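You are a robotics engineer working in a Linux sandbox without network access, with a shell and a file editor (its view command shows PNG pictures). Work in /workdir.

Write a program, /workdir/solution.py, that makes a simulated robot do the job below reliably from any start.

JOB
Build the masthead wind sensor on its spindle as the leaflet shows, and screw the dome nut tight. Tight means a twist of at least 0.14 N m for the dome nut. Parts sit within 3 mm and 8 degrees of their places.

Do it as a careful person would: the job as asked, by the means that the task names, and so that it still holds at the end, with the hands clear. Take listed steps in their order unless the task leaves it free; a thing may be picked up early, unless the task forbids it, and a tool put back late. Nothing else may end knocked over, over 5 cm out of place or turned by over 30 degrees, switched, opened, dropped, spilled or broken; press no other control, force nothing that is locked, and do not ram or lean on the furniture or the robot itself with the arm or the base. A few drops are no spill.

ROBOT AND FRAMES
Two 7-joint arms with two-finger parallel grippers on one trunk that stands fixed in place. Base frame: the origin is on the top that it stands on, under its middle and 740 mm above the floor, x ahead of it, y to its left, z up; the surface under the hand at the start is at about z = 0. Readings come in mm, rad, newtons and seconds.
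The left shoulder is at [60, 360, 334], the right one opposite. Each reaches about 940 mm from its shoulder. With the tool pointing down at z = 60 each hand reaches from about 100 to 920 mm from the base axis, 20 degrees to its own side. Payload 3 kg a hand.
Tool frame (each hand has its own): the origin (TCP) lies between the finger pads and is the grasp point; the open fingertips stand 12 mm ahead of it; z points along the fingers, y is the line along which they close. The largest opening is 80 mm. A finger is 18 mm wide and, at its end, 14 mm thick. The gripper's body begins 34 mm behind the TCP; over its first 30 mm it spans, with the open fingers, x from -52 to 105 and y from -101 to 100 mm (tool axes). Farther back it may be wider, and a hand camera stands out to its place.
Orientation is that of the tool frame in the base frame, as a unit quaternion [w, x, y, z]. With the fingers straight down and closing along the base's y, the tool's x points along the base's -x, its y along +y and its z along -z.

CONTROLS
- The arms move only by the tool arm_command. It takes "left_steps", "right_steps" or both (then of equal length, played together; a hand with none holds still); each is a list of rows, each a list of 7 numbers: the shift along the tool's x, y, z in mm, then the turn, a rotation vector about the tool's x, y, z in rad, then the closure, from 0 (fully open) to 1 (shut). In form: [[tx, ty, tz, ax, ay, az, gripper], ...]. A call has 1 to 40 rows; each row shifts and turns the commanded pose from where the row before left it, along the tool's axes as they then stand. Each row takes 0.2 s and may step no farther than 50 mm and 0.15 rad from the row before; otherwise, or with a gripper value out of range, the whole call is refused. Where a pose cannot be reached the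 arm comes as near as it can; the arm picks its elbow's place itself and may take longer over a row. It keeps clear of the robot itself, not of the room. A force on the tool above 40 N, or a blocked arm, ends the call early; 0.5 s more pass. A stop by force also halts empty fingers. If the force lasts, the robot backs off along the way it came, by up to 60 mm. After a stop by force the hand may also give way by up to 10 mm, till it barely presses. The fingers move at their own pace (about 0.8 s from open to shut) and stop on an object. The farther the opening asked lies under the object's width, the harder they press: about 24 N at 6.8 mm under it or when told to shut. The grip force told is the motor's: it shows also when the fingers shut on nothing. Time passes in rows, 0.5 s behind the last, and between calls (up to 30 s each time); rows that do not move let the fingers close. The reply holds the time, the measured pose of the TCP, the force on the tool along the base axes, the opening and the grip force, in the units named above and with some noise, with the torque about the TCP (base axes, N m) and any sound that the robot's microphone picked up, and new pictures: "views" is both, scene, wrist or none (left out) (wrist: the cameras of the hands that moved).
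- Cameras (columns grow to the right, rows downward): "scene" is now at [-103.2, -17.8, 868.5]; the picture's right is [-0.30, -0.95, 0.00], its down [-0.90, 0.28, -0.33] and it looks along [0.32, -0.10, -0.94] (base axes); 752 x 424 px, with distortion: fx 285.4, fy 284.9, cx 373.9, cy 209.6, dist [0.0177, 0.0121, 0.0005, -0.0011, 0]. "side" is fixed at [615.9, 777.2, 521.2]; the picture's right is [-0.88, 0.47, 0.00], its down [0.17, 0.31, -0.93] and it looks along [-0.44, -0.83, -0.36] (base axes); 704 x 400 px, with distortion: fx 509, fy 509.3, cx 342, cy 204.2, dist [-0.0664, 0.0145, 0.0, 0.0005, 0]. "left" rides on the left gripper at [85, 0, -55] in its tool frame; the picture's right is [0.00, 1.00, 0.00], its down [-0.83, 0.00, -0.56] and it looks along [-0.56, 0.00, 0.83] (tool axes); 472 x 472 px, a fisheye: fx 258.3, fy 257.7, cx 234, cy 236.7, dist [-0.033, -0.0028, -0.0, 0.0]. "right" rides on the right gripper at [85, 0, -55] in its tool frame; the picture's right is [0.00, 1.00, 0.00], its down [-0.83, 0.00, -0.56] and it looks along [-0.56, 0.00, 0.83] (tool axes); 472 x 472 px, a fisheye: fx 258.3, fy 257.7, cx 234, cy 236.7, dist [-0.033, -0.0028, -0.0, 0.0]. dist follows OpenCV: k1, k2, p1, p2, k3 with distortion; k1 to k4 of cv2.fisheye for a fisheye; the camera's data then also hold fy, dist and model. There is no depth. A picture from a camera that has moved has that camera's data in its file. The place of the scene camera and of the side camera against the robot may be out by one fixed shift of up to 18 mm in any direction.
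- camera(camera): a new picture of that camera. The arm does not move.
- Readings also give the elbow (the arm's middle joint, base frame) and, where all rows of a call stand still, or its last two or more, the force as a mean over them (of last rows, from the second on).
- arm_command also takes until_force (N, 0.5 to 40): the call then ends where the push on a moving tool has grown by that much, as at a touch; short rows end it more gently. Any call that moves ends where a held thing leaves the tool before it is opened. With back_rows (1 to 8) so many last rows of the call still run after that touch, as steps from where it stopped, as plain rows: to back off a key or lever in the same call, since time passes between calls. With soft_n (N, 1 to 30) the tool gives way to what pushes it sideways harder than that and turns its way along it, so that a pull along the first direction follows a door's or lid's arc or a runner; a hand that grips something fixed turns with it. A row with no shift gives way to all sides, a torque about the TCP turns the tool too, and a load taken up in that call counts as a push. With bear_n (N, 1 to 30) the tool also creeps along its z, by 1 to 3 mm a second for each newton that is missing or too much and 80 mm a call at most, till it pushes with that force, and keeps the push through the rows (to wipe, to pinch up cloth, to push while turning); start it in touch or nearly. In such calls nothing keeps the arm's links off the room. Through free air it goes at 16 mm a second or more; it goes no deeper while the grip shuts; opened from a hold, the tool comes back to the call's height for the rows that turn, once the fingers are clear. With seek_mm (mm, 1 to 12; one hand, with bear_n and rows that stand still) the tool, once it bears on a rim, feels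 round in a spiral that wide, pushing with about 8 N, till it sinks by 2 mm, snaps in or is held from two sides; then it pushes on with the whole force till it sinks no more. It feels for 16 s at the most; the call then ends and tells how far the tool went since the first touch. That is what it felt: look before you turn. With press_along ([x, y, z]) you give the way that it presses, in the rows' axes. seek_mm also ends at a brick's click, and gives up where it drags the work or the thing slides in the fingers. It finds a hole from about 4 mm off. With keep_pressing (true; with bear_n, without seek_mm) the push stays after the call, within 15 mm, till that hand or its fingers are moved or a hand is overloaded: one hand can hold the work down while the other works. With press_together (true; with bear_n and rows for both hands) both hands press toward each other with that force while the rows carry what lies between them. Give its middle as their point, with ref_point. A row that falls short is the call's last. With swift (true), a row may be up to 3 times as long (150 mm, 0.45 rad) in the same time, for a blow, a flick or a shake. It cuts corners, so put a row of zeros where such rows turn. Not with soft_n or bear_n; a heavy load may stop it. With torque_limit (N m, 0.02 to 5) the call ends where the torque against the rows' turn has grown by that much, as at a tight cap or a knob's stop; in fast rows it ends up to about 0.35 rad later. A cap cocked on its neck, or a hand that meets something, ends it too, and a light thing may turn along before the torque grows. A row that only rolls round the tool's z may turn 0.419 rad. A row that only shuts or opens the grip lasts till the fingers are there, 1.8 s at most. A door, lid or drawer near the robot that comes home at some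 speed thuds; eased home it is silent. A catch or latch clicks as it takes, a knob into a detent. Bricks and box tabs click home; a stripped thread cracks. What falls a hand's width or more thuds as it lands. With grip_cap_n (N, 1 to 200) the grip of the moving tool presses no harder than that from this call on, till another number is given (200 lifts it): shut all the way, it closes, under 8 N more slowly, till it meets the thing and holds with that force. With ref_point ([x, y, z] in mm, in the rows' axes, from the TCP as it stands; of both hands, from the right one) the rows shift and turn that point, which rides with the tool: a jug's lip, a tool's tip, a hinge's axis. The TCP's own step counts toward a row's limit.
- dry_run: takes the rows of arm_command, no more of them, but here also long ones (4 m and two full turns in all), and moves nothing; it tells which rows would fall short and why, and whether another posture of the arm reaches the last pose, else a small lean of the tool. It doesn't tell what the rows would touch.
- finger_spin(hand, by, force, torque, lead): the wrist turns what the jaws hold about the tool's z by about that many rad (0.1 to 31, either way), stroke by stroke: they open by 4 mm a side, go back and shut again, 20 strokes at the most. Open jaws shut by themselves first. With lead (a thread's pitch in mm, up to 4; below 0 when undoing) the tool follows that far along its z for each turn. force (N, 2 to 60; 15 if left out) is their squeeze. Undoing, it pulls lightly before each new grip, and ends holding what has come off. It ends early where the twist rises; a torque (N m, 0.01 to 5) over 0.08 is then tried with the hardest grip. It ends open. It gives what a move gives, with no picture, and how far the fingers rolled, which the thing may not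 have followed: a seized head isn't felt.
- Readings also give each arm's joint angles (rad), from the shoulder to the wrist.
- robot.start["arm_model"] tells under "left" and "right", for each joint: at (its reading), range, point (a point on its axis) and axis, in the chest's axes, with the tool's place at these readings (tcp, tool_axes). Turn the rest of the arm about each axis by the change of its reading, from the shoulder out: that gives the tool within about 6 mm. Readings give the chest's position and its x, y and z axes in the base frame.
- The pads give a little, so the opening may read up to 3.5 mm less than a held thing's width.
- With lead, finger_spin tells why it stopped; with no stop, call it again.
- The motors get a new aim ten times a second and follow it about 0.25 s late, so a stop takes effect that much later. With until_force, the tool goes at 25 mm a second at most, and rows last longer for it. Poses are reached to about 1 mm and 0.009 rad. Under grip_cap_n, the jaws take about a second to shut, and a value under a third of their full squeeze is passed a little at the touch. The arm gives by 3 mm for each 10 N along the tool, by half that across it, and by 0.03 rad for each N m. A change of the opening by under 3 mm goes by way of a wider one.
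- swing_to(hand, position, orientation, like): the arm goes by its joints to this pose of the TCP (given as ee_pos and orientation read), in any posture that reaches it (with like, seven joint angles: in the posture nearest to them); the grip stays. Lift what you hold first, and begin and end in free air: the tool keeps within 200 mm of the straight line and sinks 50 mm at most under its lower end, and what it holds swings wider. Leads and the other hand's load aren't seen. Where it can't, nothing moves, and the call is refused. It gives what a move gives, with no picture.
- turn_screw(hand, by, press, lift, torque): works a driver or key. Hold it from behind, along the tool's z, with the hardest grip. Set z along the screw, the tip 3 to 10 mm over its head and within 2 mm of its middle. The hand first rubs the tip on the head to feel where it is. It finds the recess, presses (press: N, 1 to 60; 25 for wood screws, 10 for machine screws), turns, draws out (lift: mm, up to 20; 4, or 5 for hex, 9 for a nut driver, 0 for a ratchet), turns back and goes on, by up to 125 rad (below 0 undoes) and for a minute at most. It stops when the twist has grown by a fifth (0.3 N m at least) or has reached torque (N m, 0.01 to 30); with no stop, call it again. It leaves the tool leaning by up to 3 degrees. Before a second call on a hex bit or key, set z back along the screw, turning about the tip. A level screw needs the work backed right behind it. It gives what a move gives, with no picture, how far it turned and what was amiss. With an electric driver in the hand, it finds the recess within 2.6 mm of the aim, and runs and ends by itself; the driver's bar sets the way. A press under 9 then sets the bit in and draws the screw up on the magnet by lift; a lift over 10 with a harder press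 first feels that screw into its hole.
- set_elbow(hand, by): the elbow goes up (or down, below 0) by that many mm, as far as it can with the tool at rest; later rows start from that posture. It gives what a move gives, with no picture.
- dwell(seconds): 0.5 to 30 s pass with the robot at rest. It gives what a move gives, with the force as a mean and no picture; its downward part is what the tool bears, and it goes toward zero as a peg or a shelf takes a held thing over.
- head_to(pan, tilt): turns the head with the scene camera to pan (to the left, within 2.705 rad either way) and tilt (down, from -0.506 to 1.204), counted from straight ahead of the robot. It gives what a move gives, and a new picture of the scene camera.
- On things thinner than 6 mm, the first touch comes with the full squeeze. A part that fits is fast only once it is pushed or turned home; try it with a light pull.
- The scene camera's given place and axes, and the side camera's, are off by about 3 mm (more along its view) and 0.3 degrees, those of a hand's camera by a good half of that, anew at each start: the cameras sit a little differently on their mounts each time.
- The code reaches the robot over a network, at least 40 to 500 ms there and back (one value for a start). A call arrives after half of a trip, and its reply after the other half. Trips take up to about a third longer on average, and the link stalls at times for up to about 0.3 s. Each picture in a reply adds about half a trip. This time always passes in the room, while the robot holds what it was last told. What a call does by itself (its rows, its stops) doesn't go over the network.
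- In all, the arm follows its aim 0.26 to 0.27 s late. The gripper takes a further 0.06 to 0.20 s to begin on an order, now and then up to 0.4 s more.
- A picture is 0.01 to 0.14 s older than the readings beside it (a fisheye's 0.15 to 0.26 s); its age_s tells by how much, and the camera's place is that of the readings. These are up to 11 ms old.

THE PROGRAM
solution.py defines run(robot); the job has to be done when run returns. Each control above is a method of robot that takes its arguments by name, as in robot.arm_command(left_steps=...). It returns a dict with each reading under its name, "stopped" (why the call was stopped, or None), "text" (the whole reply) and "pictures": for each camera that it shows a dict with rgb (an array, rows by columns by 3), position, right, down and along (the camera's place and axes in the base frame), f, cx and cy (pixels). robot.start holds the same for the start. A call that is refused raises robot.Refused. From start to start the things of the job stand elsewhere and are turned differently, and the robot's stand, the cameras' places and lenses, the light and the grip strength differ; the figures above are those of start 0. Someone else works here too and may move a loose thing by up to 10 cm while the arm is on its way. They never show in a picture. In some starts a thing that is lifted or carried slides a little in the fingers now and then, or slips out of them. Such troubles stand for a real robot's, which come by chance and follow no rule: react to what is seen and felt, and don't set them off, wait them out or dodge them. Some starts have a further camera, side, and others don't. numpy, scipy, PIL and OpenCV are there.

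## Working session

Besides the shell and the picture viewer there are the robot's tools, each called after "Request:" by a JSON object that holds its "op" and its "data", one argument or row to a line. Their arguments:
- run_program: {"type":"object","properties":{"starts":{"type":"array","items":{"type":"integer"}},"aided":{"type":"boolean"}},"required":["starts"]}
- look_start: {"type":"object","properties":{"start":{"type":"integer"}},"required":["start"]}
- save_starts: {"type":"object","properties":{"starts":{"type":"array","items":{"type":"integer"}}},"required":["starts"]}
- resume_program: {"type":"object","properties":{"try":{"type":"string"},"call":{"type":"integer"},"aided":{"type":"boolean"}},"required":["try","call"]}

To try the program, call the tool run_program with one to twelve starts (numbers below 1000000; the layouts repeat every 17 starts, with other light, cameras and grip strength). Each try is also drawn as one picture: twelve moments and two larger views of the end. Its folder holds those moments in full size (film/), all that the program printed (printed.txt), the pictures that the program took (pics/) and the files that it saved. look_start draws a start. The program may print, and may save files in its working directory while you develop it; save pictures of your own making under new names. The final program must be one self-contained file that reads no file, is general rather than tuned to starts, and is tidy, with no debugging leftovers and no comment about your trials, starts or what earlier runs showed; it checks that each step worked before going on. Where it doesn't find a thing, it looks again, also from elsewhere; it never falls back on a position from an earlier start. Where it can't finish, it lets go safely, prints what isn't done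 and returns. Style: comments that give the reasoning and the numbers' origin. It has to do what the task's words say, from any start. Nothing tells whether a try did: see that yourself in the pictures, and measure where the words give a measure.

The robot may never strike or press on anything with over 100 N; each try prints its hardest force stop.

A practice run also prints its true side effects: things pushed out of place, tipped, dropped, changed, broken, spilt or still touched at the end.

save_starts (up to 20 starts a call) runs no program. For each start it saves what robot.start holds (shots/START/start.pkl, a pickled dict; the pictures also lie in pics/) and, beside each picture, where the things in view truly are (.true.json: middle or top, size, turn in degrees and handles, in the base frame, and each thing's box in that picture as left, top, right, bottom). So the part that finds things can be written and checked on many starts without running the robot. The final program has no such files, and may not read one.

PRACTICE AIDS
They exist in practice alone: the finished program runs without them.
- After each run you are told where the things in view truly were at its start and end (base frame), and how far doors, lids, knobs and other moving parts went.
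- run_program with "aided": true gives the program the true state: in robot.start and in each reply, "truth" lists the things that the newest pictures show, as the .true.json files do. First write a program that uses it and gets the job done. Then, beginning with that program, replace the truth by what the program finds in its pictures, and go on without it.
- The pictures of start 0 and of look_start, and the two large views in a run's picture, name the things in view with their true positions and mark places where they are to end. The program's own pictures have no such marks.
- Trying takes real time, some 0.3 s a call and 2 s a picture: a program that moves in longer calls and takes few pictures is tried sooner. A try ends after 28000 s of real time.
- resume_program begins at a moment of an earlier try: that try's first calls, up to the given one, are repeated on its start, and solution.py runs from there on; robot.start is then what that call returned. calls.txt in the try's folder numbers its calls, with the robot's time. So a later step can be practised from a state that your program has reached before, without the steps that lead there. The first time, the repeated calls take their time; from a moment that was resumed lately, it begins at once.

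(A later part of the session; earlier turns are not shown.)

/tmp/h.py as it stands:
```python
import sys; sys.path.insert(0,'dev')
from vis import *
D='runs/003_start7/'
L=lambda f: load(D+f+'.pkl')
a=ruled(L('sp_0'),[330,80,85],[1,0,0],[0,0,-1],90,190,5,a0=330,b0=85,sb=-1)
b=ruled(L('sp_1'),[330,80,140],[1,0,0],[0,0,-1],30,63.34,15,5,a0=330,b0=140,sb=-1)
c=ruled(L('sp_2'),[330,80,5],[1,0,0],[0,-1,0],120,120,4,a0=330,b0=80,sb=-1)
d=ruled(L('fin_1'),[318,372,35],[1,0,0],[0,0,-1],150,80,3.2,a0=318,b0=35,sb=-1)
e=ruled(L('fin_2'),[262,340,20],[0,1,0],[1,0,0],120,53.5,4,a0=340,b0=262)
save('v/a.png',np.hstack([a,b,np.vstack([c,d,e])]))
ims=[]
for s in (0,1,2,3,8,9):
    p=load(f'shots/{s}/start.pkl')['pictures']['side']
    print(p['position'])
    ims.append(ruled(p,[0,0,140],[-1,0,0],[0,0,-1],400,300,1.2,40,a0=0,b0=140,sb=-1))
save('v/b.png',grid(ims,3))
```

```bash
cd /workdir && ls && wc -l src/*.py dev/*.py exp/*.py && cat build.py
```

```text
build.py
dev
exp
pics
runs
shots
solution.py
src
start0
v
    93 src/a_geom.py
   131 src/b_shapes.py
   164 src/c_sight.py
   339 src/d_arm.py
    64 src/e_look.py
    91 src/f_hands.py
   983 dev/S.py
    24 dev/aid.py
    56 dev/bundle.py
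   131 dev/core.py
    33 dev/dims.py
    23 dev/e1.py
    40 dev/e2.py
    26 dev/e3.py
   100 dev/h.py
    56 dev/kin.py
    82 dev/lib.py
   228 dev/plan.py
    56 dev/vis.py
    63 exp/common.py
    54 exp/x1.py
    21 exp/x2.py
     7 exp/x3.py
    19 exp/x4.py
    23 exp/x5.py
    38 exp/x6.py
     8 exp/x7.py
    21 exp/x8.py
  2974 total
#!/usr/bin/env python3
"""build.py final -> solution.py from src only; build.py exp/x.py -> src + harness + experiment; also writes dev/S.py"""
import sys, glob
src = '\n'.join(open(f).read().rstrip('\n') + '\n\n' for f in sorted(glob.glob('/workdir/src/*.py'))).rstrip('\n') + '\n'
dev = src + '\n' + open('/workdir/dev/h.py').read()
open('/workdir/dev/S.py', 'w').write(dev)
if len(sys.argv) > 1:
    open('/workdir/solution.py', 'w').write(src if sys.argv[1] == 'final' else dev + '\n' + ''.join(open(f).read() for f in sys.argv[1:]))
```

```bash
cd /workdir && cat src/a_geom.py src/b_shapes.py
```

```text
import heapq

import cv2
import numpy as np
from scipy.spatial import cKDTree
from scipy.spatial.transform import Rotation

# ---------------------------------------------------------------------------------------------
# Poses: 4 x 4 matrices, in mm and rad
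# ---------------------------------------------------------------------------------------------
rad, deg, norm = np.radians, np.degrees, np.linalg.norm
EX, EY, EZ = np.eye(3)


def unit(v):
    v = np.asarray(v, float)
    return v / (norm(v, axis=-1, keepdims=True) + 1e-12)


def rot(v):
    return cv2.Rodrigues(np.asarray(v, float))[0]


def rotvec(R):
    return Rotation.from_matrix(R).as_rotvec()


def pose(R, p=(0, 0, 0)):
    T = np.eye(4)
    T[:3, :3], T[:3, 3] = R, p
    return T


def shift(x, y, z):
    return pose(np.eye(3), (x, y, z))


def turn(axis, degrees):
    return pose(rot(np.asarray(axis, float) * rad(degrees)))


def twist(v):
    return pose(rot(v[3:]), v[:3])


def inv(T):
    return pose(T[:3, :3].T, -T[:3, :3].T @ T[:3, 3])


def apply(T, points):
    return np.asarray(points, float) @ T[:3, :3].T + T[:3, 3]


def heading(v):
    return deg(np.arctan2(v[1], v[0]))


def wrap(a, period=360.):
    return (a + period / 2) % period - period / 2


def angle(a, b):
    return deg(np.arccos(np.clip(unit(a) @ unit(b), -1, 1)))


def swivel(a, b):
    """The smallest turn that takes direction a to direction b."""
    return turn(unit(np.cross(a, b) + 1e-9 * EX), angle(a, b))


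def about(point, T):
    return shift(*point) @ T @ shift(*-np.asarray(point, float))


def box_cloud(x, y, z, step):
    grid = [np.linspace(a, b, max(2, int(np.ceil((b - a) / step)) + 1)) for a, b in (x, y, z)]
    P = np.stack(np.meshgrid(*grid, indexing='ij'), -1)
    inner = np.zeros(P.shape[:3], bool)
    inner[1:-1, 1:-1, 1:-1] = True
    return P[~inner]


def tube_cloud(a, b, radius, step):
    a, b = np.asarray(a, float), np.asarray(b, float)
    R = swivel(EZ, b - a)[:3, :3]

    def ring(r):
        t = np.linspace(0, 2 * np.pi, max(4, int(np.ceil(2 * np.pi * r / step))), endpoint=False)
        return r * np.c_[np.cos(t), np.sin(t), 0 * t] @ R.T
    wall = [ring(radius) + c for c in np.linspace(a, b, int(np.ceil(norm(b - a) / step)) + 1)]
    return np.vstack(wall + [ring(r) + c for r in np.arange(radius - step, 0, -step) for c in (a, b)])


# ---------------------------------------------------------------------------------------------
# Shapes: each thing is a few convex solids. Their edges are fitted to the pictures, and points
# on their skins are what the hands keep clear of.
# ---------------------------------------------------------------------------------------------
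class Solid:
    """A convex solid lofted through rings of points. One ring alone is an outline on a face."""

    def __init__(self, rings, colour=None, crease=25):
        rings = np.asarray(rings, float)
        count, after = rings.shape[1], np.roll(rings, -1, 1)
        self.colour, self.corners, self.flat = colour, rings.reshape(-1, 3), len(rings) == 1
        mid = self.corners.mean(0)
        cap = unit(np.cross(rings[0] - rings[0].mean(0), after[0] - rings[0].mean(0)).sum(0))
        if self.flat:
            a, b = rings[0], after[0]
            n1 = n2 = np.tile(cap, (count, 1))
            outward = unit(np.cross(b - a, cap))
        else:
            side = unit(np.cross(after[1:] - rings[:-1], rings[1:] - after[:-1]))
            side *= np.sign(((rings[:-1] - mid) * side).sum(-1))[..., None]
            cap = cap * np.sign((rings[0, 0] - mid) @ cap)
            faces = np.concatenate([np.tile(cap, (1, count, 1)), side, np.tile(-cap, (1, count, 1))])
            a, b, n1, n2 = [np.concatenate(pair).reshape(-1, 3) for pair in (
                (rings, rings[:-1]), (after, rings[1:]), (faces[:-1], side), (faces[1:], np.roll(side, 1, 1)))]
            outward = unit(n1 + n2)
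            self.normals = np.vstack([side.reshape(-1, 3), cap, -cap])
            self.offsets = (self.normals * np.vstack([rings[:-1].reshape(-1, 3), rings[0, 0], rings[-1, 0]])).sum(1)
            self.mid, self.reach = mid, norm(self.corners - mid, axis=1).max()
        # A sample every 1.5 mm is one every 3 px in a close picture.
        length = norm(b - a, axis=1)
        n = np.maximum(1, np.round(length / 1.5)).astype(int)
        i = np.repeat(np.arange(len(n)), n)
        along = (np.arange(len(i)) - np.repeat(np.cumsum(n) - n, n) + 0.5) / n[i]
        sharp = self.flat | ((n1 * n2).sum(1) < np.cos(rad(crease)))
        self.samples = (a[i] + (b - a)[i] * along[:, None], ((b - a) / n[:, None])[i], n1[i], n2[i], outward[i],
                        sharp[i], np.full(len(i), self.flat and colour == 'hole'))

    def hides(self, eye, points):
        hidden = np.zeros(len(points), bool)
        if self.flat:
            return hidden
        near = np.flatnonzero(norm(np.cross(unit(points - eye), self.mid - eye), axis=1) < self.reach)
        a = points[near] @ self.normals.T - self.offsets + 0.05
        b = self.normals @ eye - self.offsets + 0.05
        t = a / (a - b + 1e-12)
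        enter = np.where((a > 0) & (b <= 0), t, 0).max(1, initial=0)
        leave = np.where((a <= 0) & (b > 0), t, 1).min(1, initial=1)
        hidden[near] = (enter < leave) & ~((a > 0) & (b > 0)).any(1)
        return hidden


def block(x, y, z, colour):
    return Solid([[(x[0], y[0], h), (x[1], y[0], h), (x[1], y[1], h), (x[0], y[1], h)] for h in z], colour)


def lathe(profile, colour, T=np.eye(4), sides=36, crease=25):
    a = np.arange(sides) * 2 * np.pi / sides
    return Solid(apply(T, [np.c_[r * np.cos(a), r * np.sin(a), np.full(sides, h)] for r, h in profile]), colour, crease)


class Shape:
    def __init__(self, *solids):
        self.solids = solids
        self.points, self.step, self.n1, self.n2, self.outward, self.sharp, self.hole = [
            np.concatenate(c) for c in zip(*(s.samples for s in solids))]
        self.owner = np.concatenate([np.full(len(s.samples[0]), i) for i, s in enumerate(solids)])
        self.corners = np.vstack([s.corners for s in solids])
        self.mid = (self.corners.min(0) + self.corners.max(0)) / 2
        skin = np.vstack([self.corners, self.points])
        self.cloud = skin[np.unique(np.round(skin / 3), axis=0, return_index=True)[1]]

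    def edges_seen(self, eye):
        """The samples on the contour, and on creases whose two faces both show."""
        to_eye = unit(eye - self.points)
        f1, f2 = (self.n1 * to_eye).sum(1), (self.n2 * to_eye).sum(1)
        i = np.flatnonzero(((f1 > 0) != (f2 > 0)) | (self.sharp & (f1 > 0.15) & (f2 > 0.15)))
        for k, solid in enumerate(self.solids):
            i = i[(self.owner[i] == k) | ~solid.hides(eye, self.points[i])]
        return i


# The kit's sizes, measured in close pictures. A round part has its origin in the middle of its
# underside. A pegged part has it at the root of its peg, with x along its bar and z up, so that
# it is seated when its origin lies in the mouth of a socket.
HUB_RADIUS, HUB_DECK, HUB_HEIGHT, COLLAR_HEIGHT = 21.5, 19.7, 28.8, 16.
SOCKET_RADIUS = 13.7          # from the spindle to the middle of a socket
PEG_LENGTH = 14.
HOUSING_TOP, SPINDLE_TOP = 62., 148.
CUP_MIDDLE = np.array([42.6, 4.1, 4.0])
CUP_RADIUS = 19.1


def hub_shape(sockets, colour):
    mouth = [(SOCKET_RADIUS + x, y, HUB_DECK) for x, y in ((-5.8, -4.9), (5.8, -4.9), (5.8, 4.9), (-5.8, 4.9))]
    return Shape(lathe([(HUB_RADIUS, 0), (HUB_RADIUS, HUB_DECK)], colour),
                 lathe([(7.7, HUB_DECK), (7.7, HUB_HEIGHT)], colour, sides=24),
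                 lathe([(4.2, HUB_HEIGHT)], 'hole', sides=16), lathe([(4.6, 0)], 'hole', turn(EX, 180), sides=16),
                 *[Solid([apply(turn(EZ, 360 * k / sockets), mouth)], 'hole') for k in range(sockets)])


def cup_shape():
    T = shift(*CUP_MIDDLE) @ turn(EX, -90)      # the cup opens toward the part's y
    a = rad([84, 70, 56, 42, 28, 14, 0])
    return Shape(block((-4.4, 24.5), (-3.6, 3.6), (0, 7.7), 'black'), block((-4.4, 4.4), (-3.6, 3.6), (-13.2, 0), 'black'),
                 lathe(np.c_[CUP_RADIUS * np.cos(a), -17.7 * np.sin(a)], 'black', T, sides=30), lathe([(17.3, 0)], 'hole', T))


def nose_shape():
    bullet = [(7.2, 25.9), (7.3, 28.4), (7.2, 40.2), (4.5, 46.9), (1.7, 52.3)]
    return Shape(block((-4.4, 25.9), (-4, 4), (0, 7.2), 'grey'), block((-4.4, 4.4), (-4, 4), (-14.4, 0), 'grey'),
                 lathe(bullet, 'yellow', shift(0, 0, 3.5) @ turn(EY, 90), sides=20, crease=50))


def fin_shape():
    blade = [(70.5, -2.7), (112.2, -18.6), (120.9, -18.6), (120.9, 37), (108.5, 37), (70.5, 9)]
    return Shape(block((-4.4, 76.3), (-4, 4), (0, 7), 'orange'), block((-4.4, 4.4), (-4, 4), (-14.4, 0), 'orange'),
                 Solid([[(x, y, z) for x, z in blade] for y in (-1.2, 1.2)], 'orange'))


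SHAPES = {
    'vane hub': hub_shape(2, 'grey'), 'cup hub': hub_shape(3, 'black'),
    'nose weight': nose_shape(), 'tail fin': fin_shape(), 'cup arm': cup_shape(),
    'spacer collar': Shape(lathe([(18.9, 0), (18.9, COLLAR_HEIGHT)], 'blue'), lathe([(4.2, COLLAR_HEIGHT)], 'hole', sides=16),
                           lathe([(4.2, 0)], 'hole', turn(EX, 180), sides=16)),
    'dome nut': Shape(lathe([(18.2, 0), (18.2, 12.5), (15.1, 17.9)], 'white'), lathe([(4.2, 0)], 'hole', turn(EX, 180), sides=16)),
}
BASE = Shape(Solid([[(x, y, 4.7) for x, y in ((-42, -50), (42, -50), (42, 50), (-42, 50))]]),
             lathe([(18.2, 36.5), (19.2, 37.5), (19.2, HOUSING_TOP - 1.8), (17.7, HOUSING_TOP - 0.3)], 'white', crease=60),
             lathe([(3.95, HOUSING_TOP), (3.95, SPINDLE_TOP - 1.5), (3.1, SPINDLE_TOP - 0.2)], 'grey', sides=20, crease=80))
```

```bash
cd /workdir && cat src/c_sight.py
```

```text
# ---------------------------------------------------------------------------------------------
# The gripper's own shape (tool frame), measured with the other hand's camera
# ---------------------------------------------------------------------------------------------
DOWN = np.diag([-1., 1., -1., 1.])
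CAMERA = pose(np.array([[0, 1, 0], [-0.8268, 0, -0.5624], [-0.5624, 0, 0.8268]]).T, (85, 0, -55))


def hand_boxes(opening):
    """Middles and half sizes of the boxes that make up a gripper."""
    w = opening / 2
    boxes = [((-19, 19), (-103, 103), (-107, -34)),                                # body
             ((-44, 44), (-44, 44), (-160, -92)), ((-20, 20), (-103, 103), (-150, -107)),   # flange, handle
             ((-53, -19), (-16, 16), (-83, -42)),                                  # the box on its back
             ((19, 50), (-5, 5), (-97, -79)), ((50, 80), (-5, 5), (-86, -68)),     # the camera's strut
             ((73, 110), (-14, 14), (-88, -49))]                                   # the camera
    for s in (1, -1):                                                              # a finger, from its pad up
        boxes += [((-9, 9), (s * w, s * (w + 14)), (-9, 12)), ((-10, 10), (s * (w + 8), s * (w + 21)), (-16, -4)),
                  ((-10.5, 10.5), (s * (w + 12), s * (w + 27)), (-34, -14))]
    boxes = np.array(boxes, float)
    return boxes.mean(2), np.abs(boxes[..., 1] - boxes[..., 0]) / 2


def hand_hides(T, opening, eye, points, grow=0.):
    mid, half = hand_boxes(opening)
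    a, b = apply(inv(T), eye), apply(inv(T), points)
    keep = (np.abs(a - mid) > half + 6).any(1)          # a camera isn't hidden by its own housing
    d = (b - a)[:, None] + 1e-9
    t1, t2 = (mid[keep] - half[keep] - grow - a) / d, (mid[keep] + half[keep] + grow - a) / d
    enter, leave = np.minimum(t1, t2).max(2), np.maximum(t1, t2).min(2)
    return ((enter < leave) & (leave > 0) & (enter < 1)).any(1)


def eye_pose(point, azimuth, elevation, distance, roll=0.):
    """The tool pose from which the hand's camera looks at the point along that way (degrees)."""
    a, e = rad(azimuth), rad(elevation)
    look, right = np.array([np.cos(a) * np.cos(e), np.sin(a) * np.cos(e), -np.sin(e)]), np.array([-np.sin(a), np.cos(a), 0])
    return pose(np.stack([right, np.cross(look, right), look], 1), point - distance * look) @ turn(EZ, roll) @ inv(CAMERA)


# ---------------------------------------------------------------------------------------------
# Fitting shapes to the edges in the hand cameras' pictures
# ---------------------------------------------------------------------------------------------
class View:
    def __init__(self, picture, mount, seat, grippers):
        self.rgb, self.grippers = np.ascontiguousarray(picture['rgb']), grippers
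        self.mount, self.T = mount, mount @ twist(seat)
        self.focal, self.centre = np.array([picture['f'], picture['fy']]), np.array([picture['cx'], picture['cy']])
        self.dist = np.asarray(picture['dist'], float)
        # Grey parts are as bright as the bench, so colour differences count as edges too.
        r, g, b = np.moveaxis(self.rgb.astype(np.float32) / 255, 2, 0)
        self.tones = np.dstack([(r + g + b) / 3, 1.5 * (g - (r + b) / 2), r - b])

    def lens(self, P):
        r = np.hypot(P[..., 0], P[..., 1]) + 1e-9
        theta = np.arctan2(r, P[..., 2])
        gain = theta * np.polyval([*self.dist[3::-1], 1], theta ** 2) / r
        return P[..., :2] * gain[..., None] * self.focal + self.centre

    def project(self, points):
        return self.lens(apply(inv(self.T), points))

    def shows(self, points, blockers=()):
        """Which points are inside the fisheye's circle and not behind a gripper or a known thing."""
        uv, eye = self.project(points), self.T[:3, 3]
        ok = (norm(uv - self.centre, axis=1) < 0.56 * len(self.rgb)) & (uv > 5).all(1) & (uv < len(self.rgb) - 6).all(1)
        for T, opening in self.grippers:
            ok[ok] = ~hand_hides(T, opening, eye, points[ok], 0.7)
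        for shape, T in blockers:
            for solid in shape.solids:
                ok[ok] = ~solid.hides(apply(inv(T), eye), apply(inv(T), points[ok]))
        return ok


def read(image, uv):
    uv = uv.astype(np.float32)
    return cv2.remap(image, uv[..., 0], uv[..., 1], cv2.INTER_CUBIC, borderMode=cv2.BORDER_REPLICATE)


class Edges:
    """For each edge sample of a shape, the edges of a picture within `reach` px across it."""

    def __init__(self, view, shape, T, reach, blockers):
        i = shape.edges_seen(apply(inv(T), view.T[:3, 3]))
        i = i[view.shows(apply(T, shape.points[i]), blockers)]
        self.count = len(i)
        if not self.count:
            return
        C = inv(view.T) @ T
        self.P = apply(C, shape.points[i])
        uv = view.lens(self.P)
        slope = np.stack([view.lens(self.P + 0.01 * e) - uv for e in np.eye(3)], 2) / 0.01
        step, outward = [np.einsum('nij,nj->ni', slope, v[i] @ C[:3, :3].T) for v in (shape.step, shape.outward)]
        along = unit(step)
        across = along[:, ::-1] * [-1, 1]
        across *= np.where((outward * across).sum(1) < 0, -1, 1)[:, None]
        self.pull = np.einsum('ni,nij->nj', across, slope)      # px across the edge for each mm
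        self.span, self.owner = np.minimum(norm(step, axis=1), 4), shape.owner[i]
        offsets = np.arange(-reach - 1.5, reach + 1.6, 0.5)
        line = uv[:, None] + offsets[:, None] * across[:, None]
        profile = sum(read(view.tones, line + a * along[:, None]) for a in (-1.2, 0, 1.2)) / 3
        rise = profile[:, 3:] - profile[:, :-3]
        size = norm(rise, axis=2)
        a, b, c = size[:, :-2], size[:, 1:-1], size[:, 2:]
        self.at = offsets[1:-4] + 0.75 + 0.25 * np.clip((a - c) / np.minimum(a - 2 * b + c, -1e-9), -1, 1)
        # A step counts against the brightness around it, so that black parts and shade aren't lost.
        contrast = b / (0.12 + (profile[:, 4:-1, 0] + profile[:, 1:-4, 0]) / 2)
        peak = (b >= a) & (b > c) & (~shape.hole[i, None] | (rise[:, 1:-1, 0] > 0))
        self.sure = peak * contrast ** 2 / (contrast ** 2 + 0.07 ** 2)
        self.worth = self.sure * (0.35 + 0.65 * np.minimum(contrast / 0.35, 1))

    def choose(self, moved, spread):
        """Each sample's distance to its likeliest edge, and that edge's weight."""
        miss = self.at - moved[:, None]
        like = self.worth / (1 + (miss / spread) ** 2) ** 2
        best = np.arange(self.count), like.argmax(1)
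        return miss[best], like[best] * self.span / 2

    def support(self, moved):
        return (self.sure * np.exp(-0.5 * ((self.at - moved[:, None]) / 0.9) ** 2)).max(1)


COARSE = ((10, 4.), (7, 2.5), (4, 1.5), (2, 0.8))       # (search reach, tolerance) in px, round by round
FINE = ((4, 1.5), (2, 0.8), (2, 0.6))


def fit(shape, T, views, sigma, rounds=COARSE, blockers=(), camera=None):
    """Refine the pose T, which is believed to within sigma (3 mm figures, 3 degree figures, base
    axes). Returns the pose and the share of the shape's edges that the pictures bear out. With
    `camera` (a 6-vector, changed in place) the camera's seat on its hand is fitted as well."""
    # The seat is off by about 2 mm (more along the view) and 0.2 degrees.
    weight = 1 / np.r_[sigma[:3], rad(sigma[3:]), [2, 2, 3, *rad([0.2] * 3)] if camera is not None else [1e-6] * 6] ** 2
    first, mid, score = T, apply(T, shape.mid), 0.
    for reach, spread in rounds:
        centre, found = apply(T, shape.mid), []
        for view in views:
            if camera is not None:
                view.T = view.mount @ twist(camera)
            e = Edges(view, shape, T, reach, blockers)
            if e.count:
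                pull = e.pull @ view.T[:3, :3].T
                found.append((e, np.c_[pull, np.cross(apply(view.T, e.P) - centre, pull), -e.pull, -np.cross(e.P, e.pull)]))
        if sum(e.count for e, _ in found) < 15:
            return T, 0.
        drift = np.r_[centre - mid, rotvec(T[:3, :3] @ first[:3, :3].T), np.zeros(6) if camera is None else camera]
        x = np.zeros(12)
        for _ in range(6):
            H, g = np.diag(weight), -weight * (drift + x)
            for e, J in found:
                miss, w = e.choose(J @ x, spread)
                H, g = H + J.T @ (J * w[:, None]), g + J.T @ (w * miss)
            x = x + np.linalg.solve(H, g)
        T = shift(*x[:3]) @ about(centre, pose(rot(x[3:6]))) @ T
        if camera is not None:
            camera += x[6:]
        score = sum(e.support(J @ x) @ e.span for e, J in found) / sum(e.span.sum() for e, _ in found)
    return T, score


def best_fit(shape, guesses, views, sigma, blockers=(), rounds=COARSE):
    T, _ = max((fit(shape, G, views, sigma, rounds, blockers) for G in guesses), key=lambda r: r[1])
    return fit(shape, T, views, sigma, FINE, blockers)
```

```bash
cd /workdir && cat src/d_arm.py
```

```text
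# ---------------------------------------------------------------------------------------------
# The arms: kinematics, what they must keep clear of, and ways from pose to pose
# ---------------------------------------------------------------------------------------------
# Balls round a gripper (tool frame x, y, z, radius), for its distance from the other arm.
HAND_BALLS = np.array([(0, y, -72, 46) for y in (-75, -25, 25, 75)] + [(0, y, -12, 30) for y in (-45, 0, 45)]
                      + [(90, 0, -68, 26), (45, 0, -85, 20), (-36, 0, -62, 30), (0, 70, -125, 30), (0, -70, -125, 30)], float)
# Elbow-up postures to start the search from; the left arm is the right one's mirror image.
SEEDS = np.array([[*upper, roll, 1.2, spin] for roll, spin in ((0, -0.8), (1.3, -2.3), (-1.3, 0.8)) for upper in (
    (0.5, 0.2, 0.2, 2.3), (1.3, 0.6, -0.8, 2.3), (-0.3, 0.6, 1.0, 2.3), (-0.6, -0.8, 1.5, 2.5), (1.8, -0.8, -1.5, 2.5))])

REST = np.array([-0.65, -0.25, 0., 2.3, 0., 1.1, 0.])       # turned out over its own end of the bench


class Arm:
    def __init__(self, name, model, chest):
        self.name, self.side = name, 1 if name == 'left' else -1
        self.at, (self.lo, self.hi) = np.array(model['at']), np.array(model['range']).T
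        self.point, self.axis = apply(chest, model['point']), unit(np.array(model['axis']) @ chest[:3, :3].T)
        self.tool = chest @ pose(np.array(model['tool_axes']).T, model['tcp'])
        self.skew = np.cross(np.eye(3), self.axis[:, None])
        # Balls round the links (joint, middle, radius). The forearm's last stretch is cranked inward.
        P, A, tcp, z = self.point, self.axis, self.tool[:3, 3], self.tool[:3, 2]
        up, fore, crank = unit(P[2] - P[1]), A[4] * np.sign(A[4] @ (P[4] - P[3])), -self.side * A[5]
        balls = [(0, P[1] + 60 * A[1], 72), (0, P[1] - 60 * A[1], 72), (1, P[1] + 110 * up, 66), (1, P[1] + 200 * up, 66),
                 (2, P[1] + 265 * up, 66), (2, P[3] + 55 * A[3], 62), (2, P[3] - 55 * A[3], 62), (3, P[4] - 325 * fore, 66),
                 (4, P[4] - 260 * fore, 62), (4, P[4] - 200 * fore + 15 * crank, 62), (4, P[4] - 140 * fore + 65 * crank, 48),
                 (4, P[4] - 70 * fore + 85 * crank, 45), (4, P[4] + 75 * crank, 60), (5, P[4], 60),
                 (5, tcp - 207 * z, 52), (5, tcp - 250 * z, 54), (6, tcp - 160 * z, 48)]
        self.link_balls = len(balls)
        balls += [(6, apply(self.tool, b[:3]), b[3]) for b in HAND_BALLS]
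        self.ball_joint, self.ball_middle, self.radius = [np.array(c) for c in zip(*balls)]
        self.closure = 0.
        self.seat = np.zeros(6)                             # how its camera's seat differs from the nominal one
        self.load = None                                    # points of what it holds, in the tool frame
        self.claim = None                                   # postures that the other arm must leave room for

    def frames(self, q):
        d = (np.atleast_2d(q) - self.at)[..., None, None]
        R = np.eye(3) + np.sin(d) * self.skew + (1 - np.cos(d)) * (self.skew @ self.skew)
        F = np.zeros(R.shape[:2] + (4, 4))
        F[..., :3, :3], F[..., :3, 3], F[..., 3, 3] = R, self.point - (R @ self.point[..., None])[..., 0], 1
        for j in range(1, 7):
            F[:, j] = F[:, j - 1] @ F[:, j]
        return F

    def fk(self, q):
        return self.frames(q)[:, 6] @ self.tool

    def balls(self, q):
        F = self.frames(q)[:, self.ball_joint]
        return (F[..., :3, :3] @ self.ball_middle[..., None])[..., 0] + F[..., :3, 3]

    def gap_to(self, middles, radius, parked=False):
        """The least distance of each set of balls from this arm, as it stands or is about to move."""
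        return np.min([(norm(middles[:, :, None] - own, axis=-1) - radius[:, None] - self.radius).min((1, 2))
                       for own in self.balls(REST if parked else self.q if self.claim is None else self.claim)], 0)

    def slack(self, q):
        return np.minimum(q - self.lo, self.hi - q).min(-1)

    def ik(self, T, q, rounds, shun_limits=0.):
        """Damped least squares, many poses at once. Without shun_limits it moves the joints least,
        as the robot does in rows. 300 mm weigh as much as 1 rad."""
        q, T = np.array(np.atleast_2d(q), float), T.reshape(-1, 4, 4)
        for it in range(rounds + 1):
            F = self.frames(q)
            now = F[:, 6] @ self.tool
            e = np.c_[(T[:, :3, 3] - now[:, :3, 3]) / 300, rotvec(T[:, :3, :3] @ now[:, :3, :3].transpose(0, 2, 1))]
            miss = norm(e, axis=1)
            if it == rounds or (miss.max() < 1e-4 and not shun_limits):
                return q, miss
            axis = (F[..., :3, :3] @ self.axis[..., None])[..., 0]
            point = (F[..., :3, :3] @ self.point[..., None])[..., 0] + F[..., :3, 3]
            J = np.concatenate([np.cross(axis, now[:, None, :3, 3] - point) / 300, axis], 2)
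            e *= np.minimum(1, 0.5 / (miss + 1e-9))[:, None]
            push = shun_limits * (it < rounds - 4) * (np.exp((self.lo - q) / 0.25) - np.exp((q - self.hi) / 0.25))
            free = np.ones_like(q)
            for _ in range(2):          # a second time without the joints that press on their stops
                Jf = J * free[..., None]
                Jt = Jf.transpose(0, 2, 1)
                dq = free * push + (Jf @ np.linalg.solve(Jt @ Jf + 1e-3 * np.eye(6), e[..., None] - Jt @ push[..., None]))[..., 0]
                free = free * ~(((q >= self.hi) & (dq > 0)) | ((q <= self.lo) & (dq < 0)))
                if free.all():
                    break
            q = np.clip(q + dq * np.minimum(1, 0.5 / (np.abs(dq).max(1) + 1e-9))[:, None], self.lo, self.hi)

    def follow(self, q, poses):
        """The postures that straight rows through these poses lead to; None if they can't be followed."""
        out, T = [q], self.fk(q)[0]
        for goal in poses:
            w, d = rotvec(T[:3, :3].T @ goal[:3, :3]), goal[:3, 3] - T[:3, 3]
            n = int(max(norm(d) / 12, norm(w) / 0.07)) + 1
            for a in np.arange(1, n + 1) / n:
                (q,), miss = self.ik(pose(T[:3, :3] @ rot(w * a), T[:3, 3] + a * d), out[-1], 4)
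                if miss[0] > 3e-3 or self.slack(q) < 0.04 or np.abs(q - out[-1]).max() > 0.35:
                    return None
                out.append(q)
            T = goal
        return np.array(out)


class Room:
    """Named clouds of points, each with the margin that is to be kept from it."""

    def __init__(self):
        self.things, self.merged = {}, {}
        # The robot's own fixed parts: the camera stand between the arms, its head, the arms' feet.
        self.put('stand', np.vstack([tube_cloud((0, 0, 0), (0, 0, 50), 54, 10), tube_cloud((0, 0, 50), (0, 0, 95), 40, 12),
                                     box_cloud((-118, 72), (-29, 29), (92, 120), 10), tube_cloud((-10, 0, 118), (-140, 0, 800), 20, 20)]), 8)
        self.put('head', tube_cloud((-90, 0, 780), (-90, 0, 1000), 130, 40), 20)
        for name, y in (('left foot', 360), ('right foot', -360)):
            self.put(name, np.vstack([tube_cloud((60, y, 0), (60, y, 140), 76, 14), tube_cloud((60, y, 140), (60, y, 230), 58, 16),
                                      box_cloud((-95, 60), (y - 96, y + 96), (0, 60), 20)]), 6)

    def put(self, name, points, margin):
        self.things[name], self.merged = (np.asarray(points, float), margin), {}

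    def forget(self, name):
        self.things.pop(name, None)
        self.merged = {}

    def cloud(self, skip=()):
        if skip not in self.merged:
            use = [thing for name, thing in self.things.items() if name not in skip]
            points = np.vstack([p for p, _ in use])
            self.merged[skip] = points, np.concatenate([np.full(len(p), float(m)) for p, m in use]), cKDTree(points)
        return self.merged[skip]

    def hand_gap(self, T, opening, skip=(), far=20.):
        """How far a gripper at each of these poses is from breaking a margin (mm, at most `far`)."""
        (points, margins, _), (mid, half), T = self.cloud(skip), hand_boxes(opening), T.reshape(-1, 4, 4)
        corners = (mid[:, None] + half[:, None] * CORNERS).reshape(-1, 3)
        height = T[:, 2, :3] @ corners.T + T[:, 2, 3:]
        # The fingertips are meant to come close to the bench; the rest keeps 3 mm off.
        gap = np.where(corners[:, 2] > -10, 8 * height - 4, height - 3).min(1, initial=far)
        centre = T[:, :3, 3] - 70 * T[:, :3, 2]
        for first in range(0, len(T), 100):
            c = centre[first:first + 100]
            i, j = np.nonzero((c * c).sum(1)[:, None] + (points * points).sum(1) - 2 * c @ points.T < (135 + far) ** 2)
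            i += first
            local = np.einsum('nk,nkj->nj', points[j] - T[i, :3, 3], T[i, :3, :3]).astype(np.float32)
            least = np.full(len(i), 1e3, np.float32)
            for m, h in zip(mid.astype(np.float32), half.astype(np.float32)):
                x, y, z = (np.abs(local - m) - h).T
                outside = np.sqrt(np.maximum(x, 0) ** 2 + np.maximum(y, 0) ** 2 + np.maximum(z, 0) ** 2)
                least = np.minimum(least, outside + np.minimum(np.maximum(np.maximum(x, y), z), 0))
            np.minimum.at(gap, i, least - margins[j])
        return gap

    def ball_gap(self, middles, radius, skip=()):
        _, margins, tree = self.cloud(skip)
        d, j = tree.query(middles.reshape(-1, 3), distance_upper_bound=130)
        d = (d - np.append(margins, 0)[j]).reshape(middles.shape[:-1])
        return (np.minimum(d, middles[..., 2]) - radius).min(-1)


class Setback(Exception):
    """A step didn't go as planned; the caller looks again and tries anew."""


class Mover:
    def __init__(self, robot):
        self.robot, self.room, self.random = robot, Room(), np.random.default_rng(0)
        chest = pose(np.array(robot.start['chest axes']).T, robot.start['chest position'])
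        self.arms = self.left, self.right = [Arm(n, robot.start['arm_model'][n], chest) for n in ('left', 'right')]
        self.left.other, self.right.other = self.right, self.left
        self.note(robot.start, *self.arms)

    def note(self, reply, *unsure):
        """Take in a reply's readings. Rows go on from the commanded pose (`aim`), not from the
        measured one (`T`); where the robot chose its own end, the measured pose stands in for it."""
        for arm in self.arms:
            if arm.name + '_ee_pos' in reply:
                w, x, y, z = reply[arm.name + '_orientation']
                arm.T = pose(Rotation.from_quat([x, y, z, w]).as_matrix(), reply[arm.name + '_ee_pos'])
                arm.q, arm.opening = np.array(reply[arm.name + '_joint angles']), reply[arm.name + '_opening']
                arm.force = np.array(reply[arm.name + '_force'])
                if arm in unsure:
                    arm.aim = arm.T
        return reply

    def pictures(self, *arms):
        """A picture is up to 0.26 s old, so the arms rest first; their readings then place the cameras."""
        self.note(self.robot.dwell(seconds=0.5))
        grippers = [(a.T, a.opening) for a in self.arms]
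        return [View(self.robot.camera(camera=a.name)['pictures'][a.name], a.T @ CAMERA, a.seat, grippers) for a in arms]

    # -- clearance ----------------------------------------------------------------------------
    def arm_gap(self, arm, q, parked=False):
        """The least distance of the links from the room, the arm's own shoulder and the other arm
        (as it stands, or as it would stand if parked)."""
        C, r, n = arm.balls(q), arm.radius, arm.link_balls
        gaps = [self.room.ball_gap(C[:, 2:8], r[2:8] + 6, (arm.name + ' foot',)), self.room.ball_gap(C[:, 8:n], r[8:n] + 3),
                (norm(C[:, 12:, None] - C[:, None, :4], axis=-1) - r[12:, None] - r[:4]).min((1, 2)) - 5,
                # Nothing is known of the room beyond the bench, so the arm stays over it.
                (np.minimum(np.minimum(C[..., 0] + 330, 800 - C[..., 0]), 860 - np.abs(C[..., 1])) - r).min(1),
                arm.other.gap_to(C, r, parked) - 15]
        return np.min(gaps, 0)

    def gap(self, arm, q):
        T = arm.fk(q)
        gap = np.minimum(self.arm_gap(arm, q), self.room.hand_gap(T, arm.opening, far=12.))
        if arm.load is not None:
            load = arm.load @ T[:, :3, :3].transpose(0, 2, 1) + T[:, None, :3, 3]
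            gap = np.min([gap, self.room.ball_gap(load, 3.), arm.other.gap_to(load[:, ::4], np.zeros(1))], 0)
        return gap

    def postures(self, arm, T, parked=False):
        """For each pose the best posture and its cost (infinite where there is none): near the
        present one, off the joints' stops, well clear of things, and with the elbow high."""
        T, seeds = T.reshape(-1, 4, 4), np.vstack([arm.q, SEEDS])
        q, miss = arm.ik(np.repeat(T, len(seeds), 0), np.tile(seeds, (len(T), 1)), 28, 0.4)
        slack, cost = arm.slack(q), np.full(len(q), np.inf)
        ok = np.flatnonzero((miss < 2e-3) & (slack > 0.12) & (q[:, 3] > 0.75))      # not stretched straight
        if len(ok):
            gap, elbow = self.arm_gap(arm, q[ok], parked), arm.balls(q[ok])[:, 5:7, 2].mean(1)
            cost[ok] = np.where(gap > 3, 0.25 * np.abs(q[ok] - arm.q).max(1) + 4 * np.maximum(0, 0.4 - slack[ok])
                                + np.maximum(0, 30 - gap) / 30 + np.maximum(0, 560 - elbow) / 250, np.inf)
        best = cost.reshape(len(T), -1).argmin(1) + len(seeds) * np.arange(len(T))
        return q[best], cost[best]

    # -- ways through free air ----------------------------------------------------------------
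    def clear_along(self, arm, q, ends):
        """A way keeps 10 mm beyond all margins, save near an end that is tighter than that itself."""
        for part in (q[2::5], q):       # a quick look first
            if len(part):
                p = arm.fk(part)[:, :3, 3]
                need = np.min([np.minimum(10, gap - 1 + 0.1 * norm(p - end, axis=1)) for end, gap in ends], 0)
                if (self.gap(arm, part) < need).any():
                    return False
        return True

    def route(self, arm, goal):
        """The shortest chain of straight joint moves to the goal, checked lazily. Ways over the two
        ends are tried first, then ever more random postures near those already known."""
        ends = [(arm.fk(q)[0, :3, 3], self.gap(arm, q)[0]) for q in (arm.q, goal)]
        nodes, known = [arm.q, goal], {}
        for attempt in range(5):
            if attempt == 1:
                for q in (arm.q, goal):
                    T = arm.fk(q)[0]
                    away = np.array([G for d in (60, 140, 240, 340) for G in (shift(0, 0, d) @ T, T @ shift(0, 0, -d))])
                    found, miss = arm.ik(away, np.tile(q, (len(away), 1)), 15)
                    nodes += list(found[miss < 1e-2])
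            elif attempt > 1:
                a, b = np.array(nodes)[self.random.integers(len(nodes), size=(2, 60 * attempt))]
                q = a + (b - a) * self.random.random((len(a), 1)) + self.random.normal(0, 0.12 * attempt, a.shape)
                q = np.clip(q, arm.lo + 0.15, arm.hi - 0.15)
                nodes += list(q[(self.gap(arm, q) > 10) & (arm.fk(q)[:, 2, 2] < 0.3)][:12 * attempt])
            Q = np.array(nodes)
            P = arm.fk(Q)[:, :3, 3]
            cost = norm(Q[:, None] - Q, axis=2) + norm(P[:, None] - P, axis=2) / 150 + 0.3
            for _ in range(40 * attempt + 1):
                heap, done = [(0., [0])], set()
                while heap and heap[0][1][-1] != 1:
                    c, path = heapq.heappop(heap)
                    if path[-1] not in done:
                        done.add(path[-1])
                        for j in set(range(len(Q))) - done:
                            if known.get(frozenset((path[-1], j)), True):
                                heapq.heappush(heap, (c + cost[path[-1], j], path + [j]))
                if not heap:
                    break
                path = heap[0][1]
                for i, j in zip(path, path[1:]):
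                    if frozenset((i, j)) not in known:
                        steps = np.linspace(Q[i], Q[j], int(np.abs(Q[j] - Q[i]).max() / 0.035) + 2)
                        known[frozenset((i, j))] = self.clear_along(arm, steps, ends)
                    if not known[frozenset((i, j))]:
                        break
                else:
                    return Q[path]
        return None

    def swing(self, arm, q, T):
        x, y, z, w = Rotation.from_matrix(T[:3, :3]).as_quat()
        try:
            reply = self.robot.swing_to(hand=arm.name, position=T[:3, 3].tolist(), orientation=[w, x, y, z], like=q.tolist())
        except self.robot.Refused as why:
            raise Setback(f'a swing was refused: {why}')
        arm.aim = T
        self.note(reply, *(self.arms if reply['stopped'] else ()))
        if reply['stopped']:
            raise Setback(reply['stopped'])

    def travel(self, arm, q, T):
        """Go to pose T in posture q; False if no way is found. Swings are kept short (1.2 rad), so
        that the robot's own way is the one that was checked."""
        path = self.route(arm, q) if self.arm_gap(arm, q)[0] > 0 else None
        if path is None:
            return False
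        stops = [s for a, b in zip(path, path[1:]) for s in np.linspace(a, b, int(np.abs(b - a).max() / 1.2) + 2)[1:]]
        for s in stops[:-1]:
            self.swing(arm, s, arm.fk(s)[0])
        self.swing(arm, q, T)
        return True

    def go_to_best(self, arm, poses, costs, then=lambda k, q: True):
        """Travel to the best of these poses that can be reached, and return its index (or None)."""
        order = np.argsort(costs, kind='stable')
        for first in range(0, min(len(order), 400), 20):
            batch = order[first:first + 20]
            q, cost = self.postures(arm, poses[batch])
            for i in np.argsort(cost + costs[batch])[:4]:
                if np.isfinite(cost[i]) and then(batch[i], q[i]) and self.travel(arm, q[i], poses[batch[i]]):
                    return batch[i]
        return None

    def park(self, arm):
        """If the other arm bars the way, that one goes first."""
        def rest(a):
            return np.abs(a.q - REST).max() < 0.3 or self.travel(a, REST, a.fk(REST)[0])
        if not (rest(arm) or (rest(arm.other) and rest(arm))):
            raise Setback(f'no way to park the {arm.name} arm')

    # -- rows ---------------------------------------------------------------------------------
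    def command(self, arm, rows, **options):
        for first in range(0, len(rows), 40):
            reply = self.robot.arm_command(**{arm.name + '_steps': rows[first:first + 40]}, views='none', **options)
            self.note(reply, *([arm] if reply['stopped'] or 'bear_n' in options or 'soft_n' in options else []))
            if reply['stopped']:
                break
        return reply

    def move(self, arm, *poses, step=30., **options):
        rows, T = [], arm.aim
        for goal in poses:
            w, d = rotvec(T[:3, :3].T @ goal[:3, :3]), goal[:3, 3] - T[:3, 3]
            n = int(max(norm(d) / step, norm(w) / 0.14)) + 1
            rows += [[*((T[:3, :3] @ rot(w * i / n)).T @ d / n).tolist(), *(w / n).tolist(), arm.closure] for i in range(n)]
            T = goal
        arm.aim = T
        return self.command(arm, rows, **options)

    def grip(self, arm, opening):
        arm.closure = float(np.clip(1 - opening / 80, 0, 1))
        self.command(arm, [[0.] * 6 + [arm.closure]])
```

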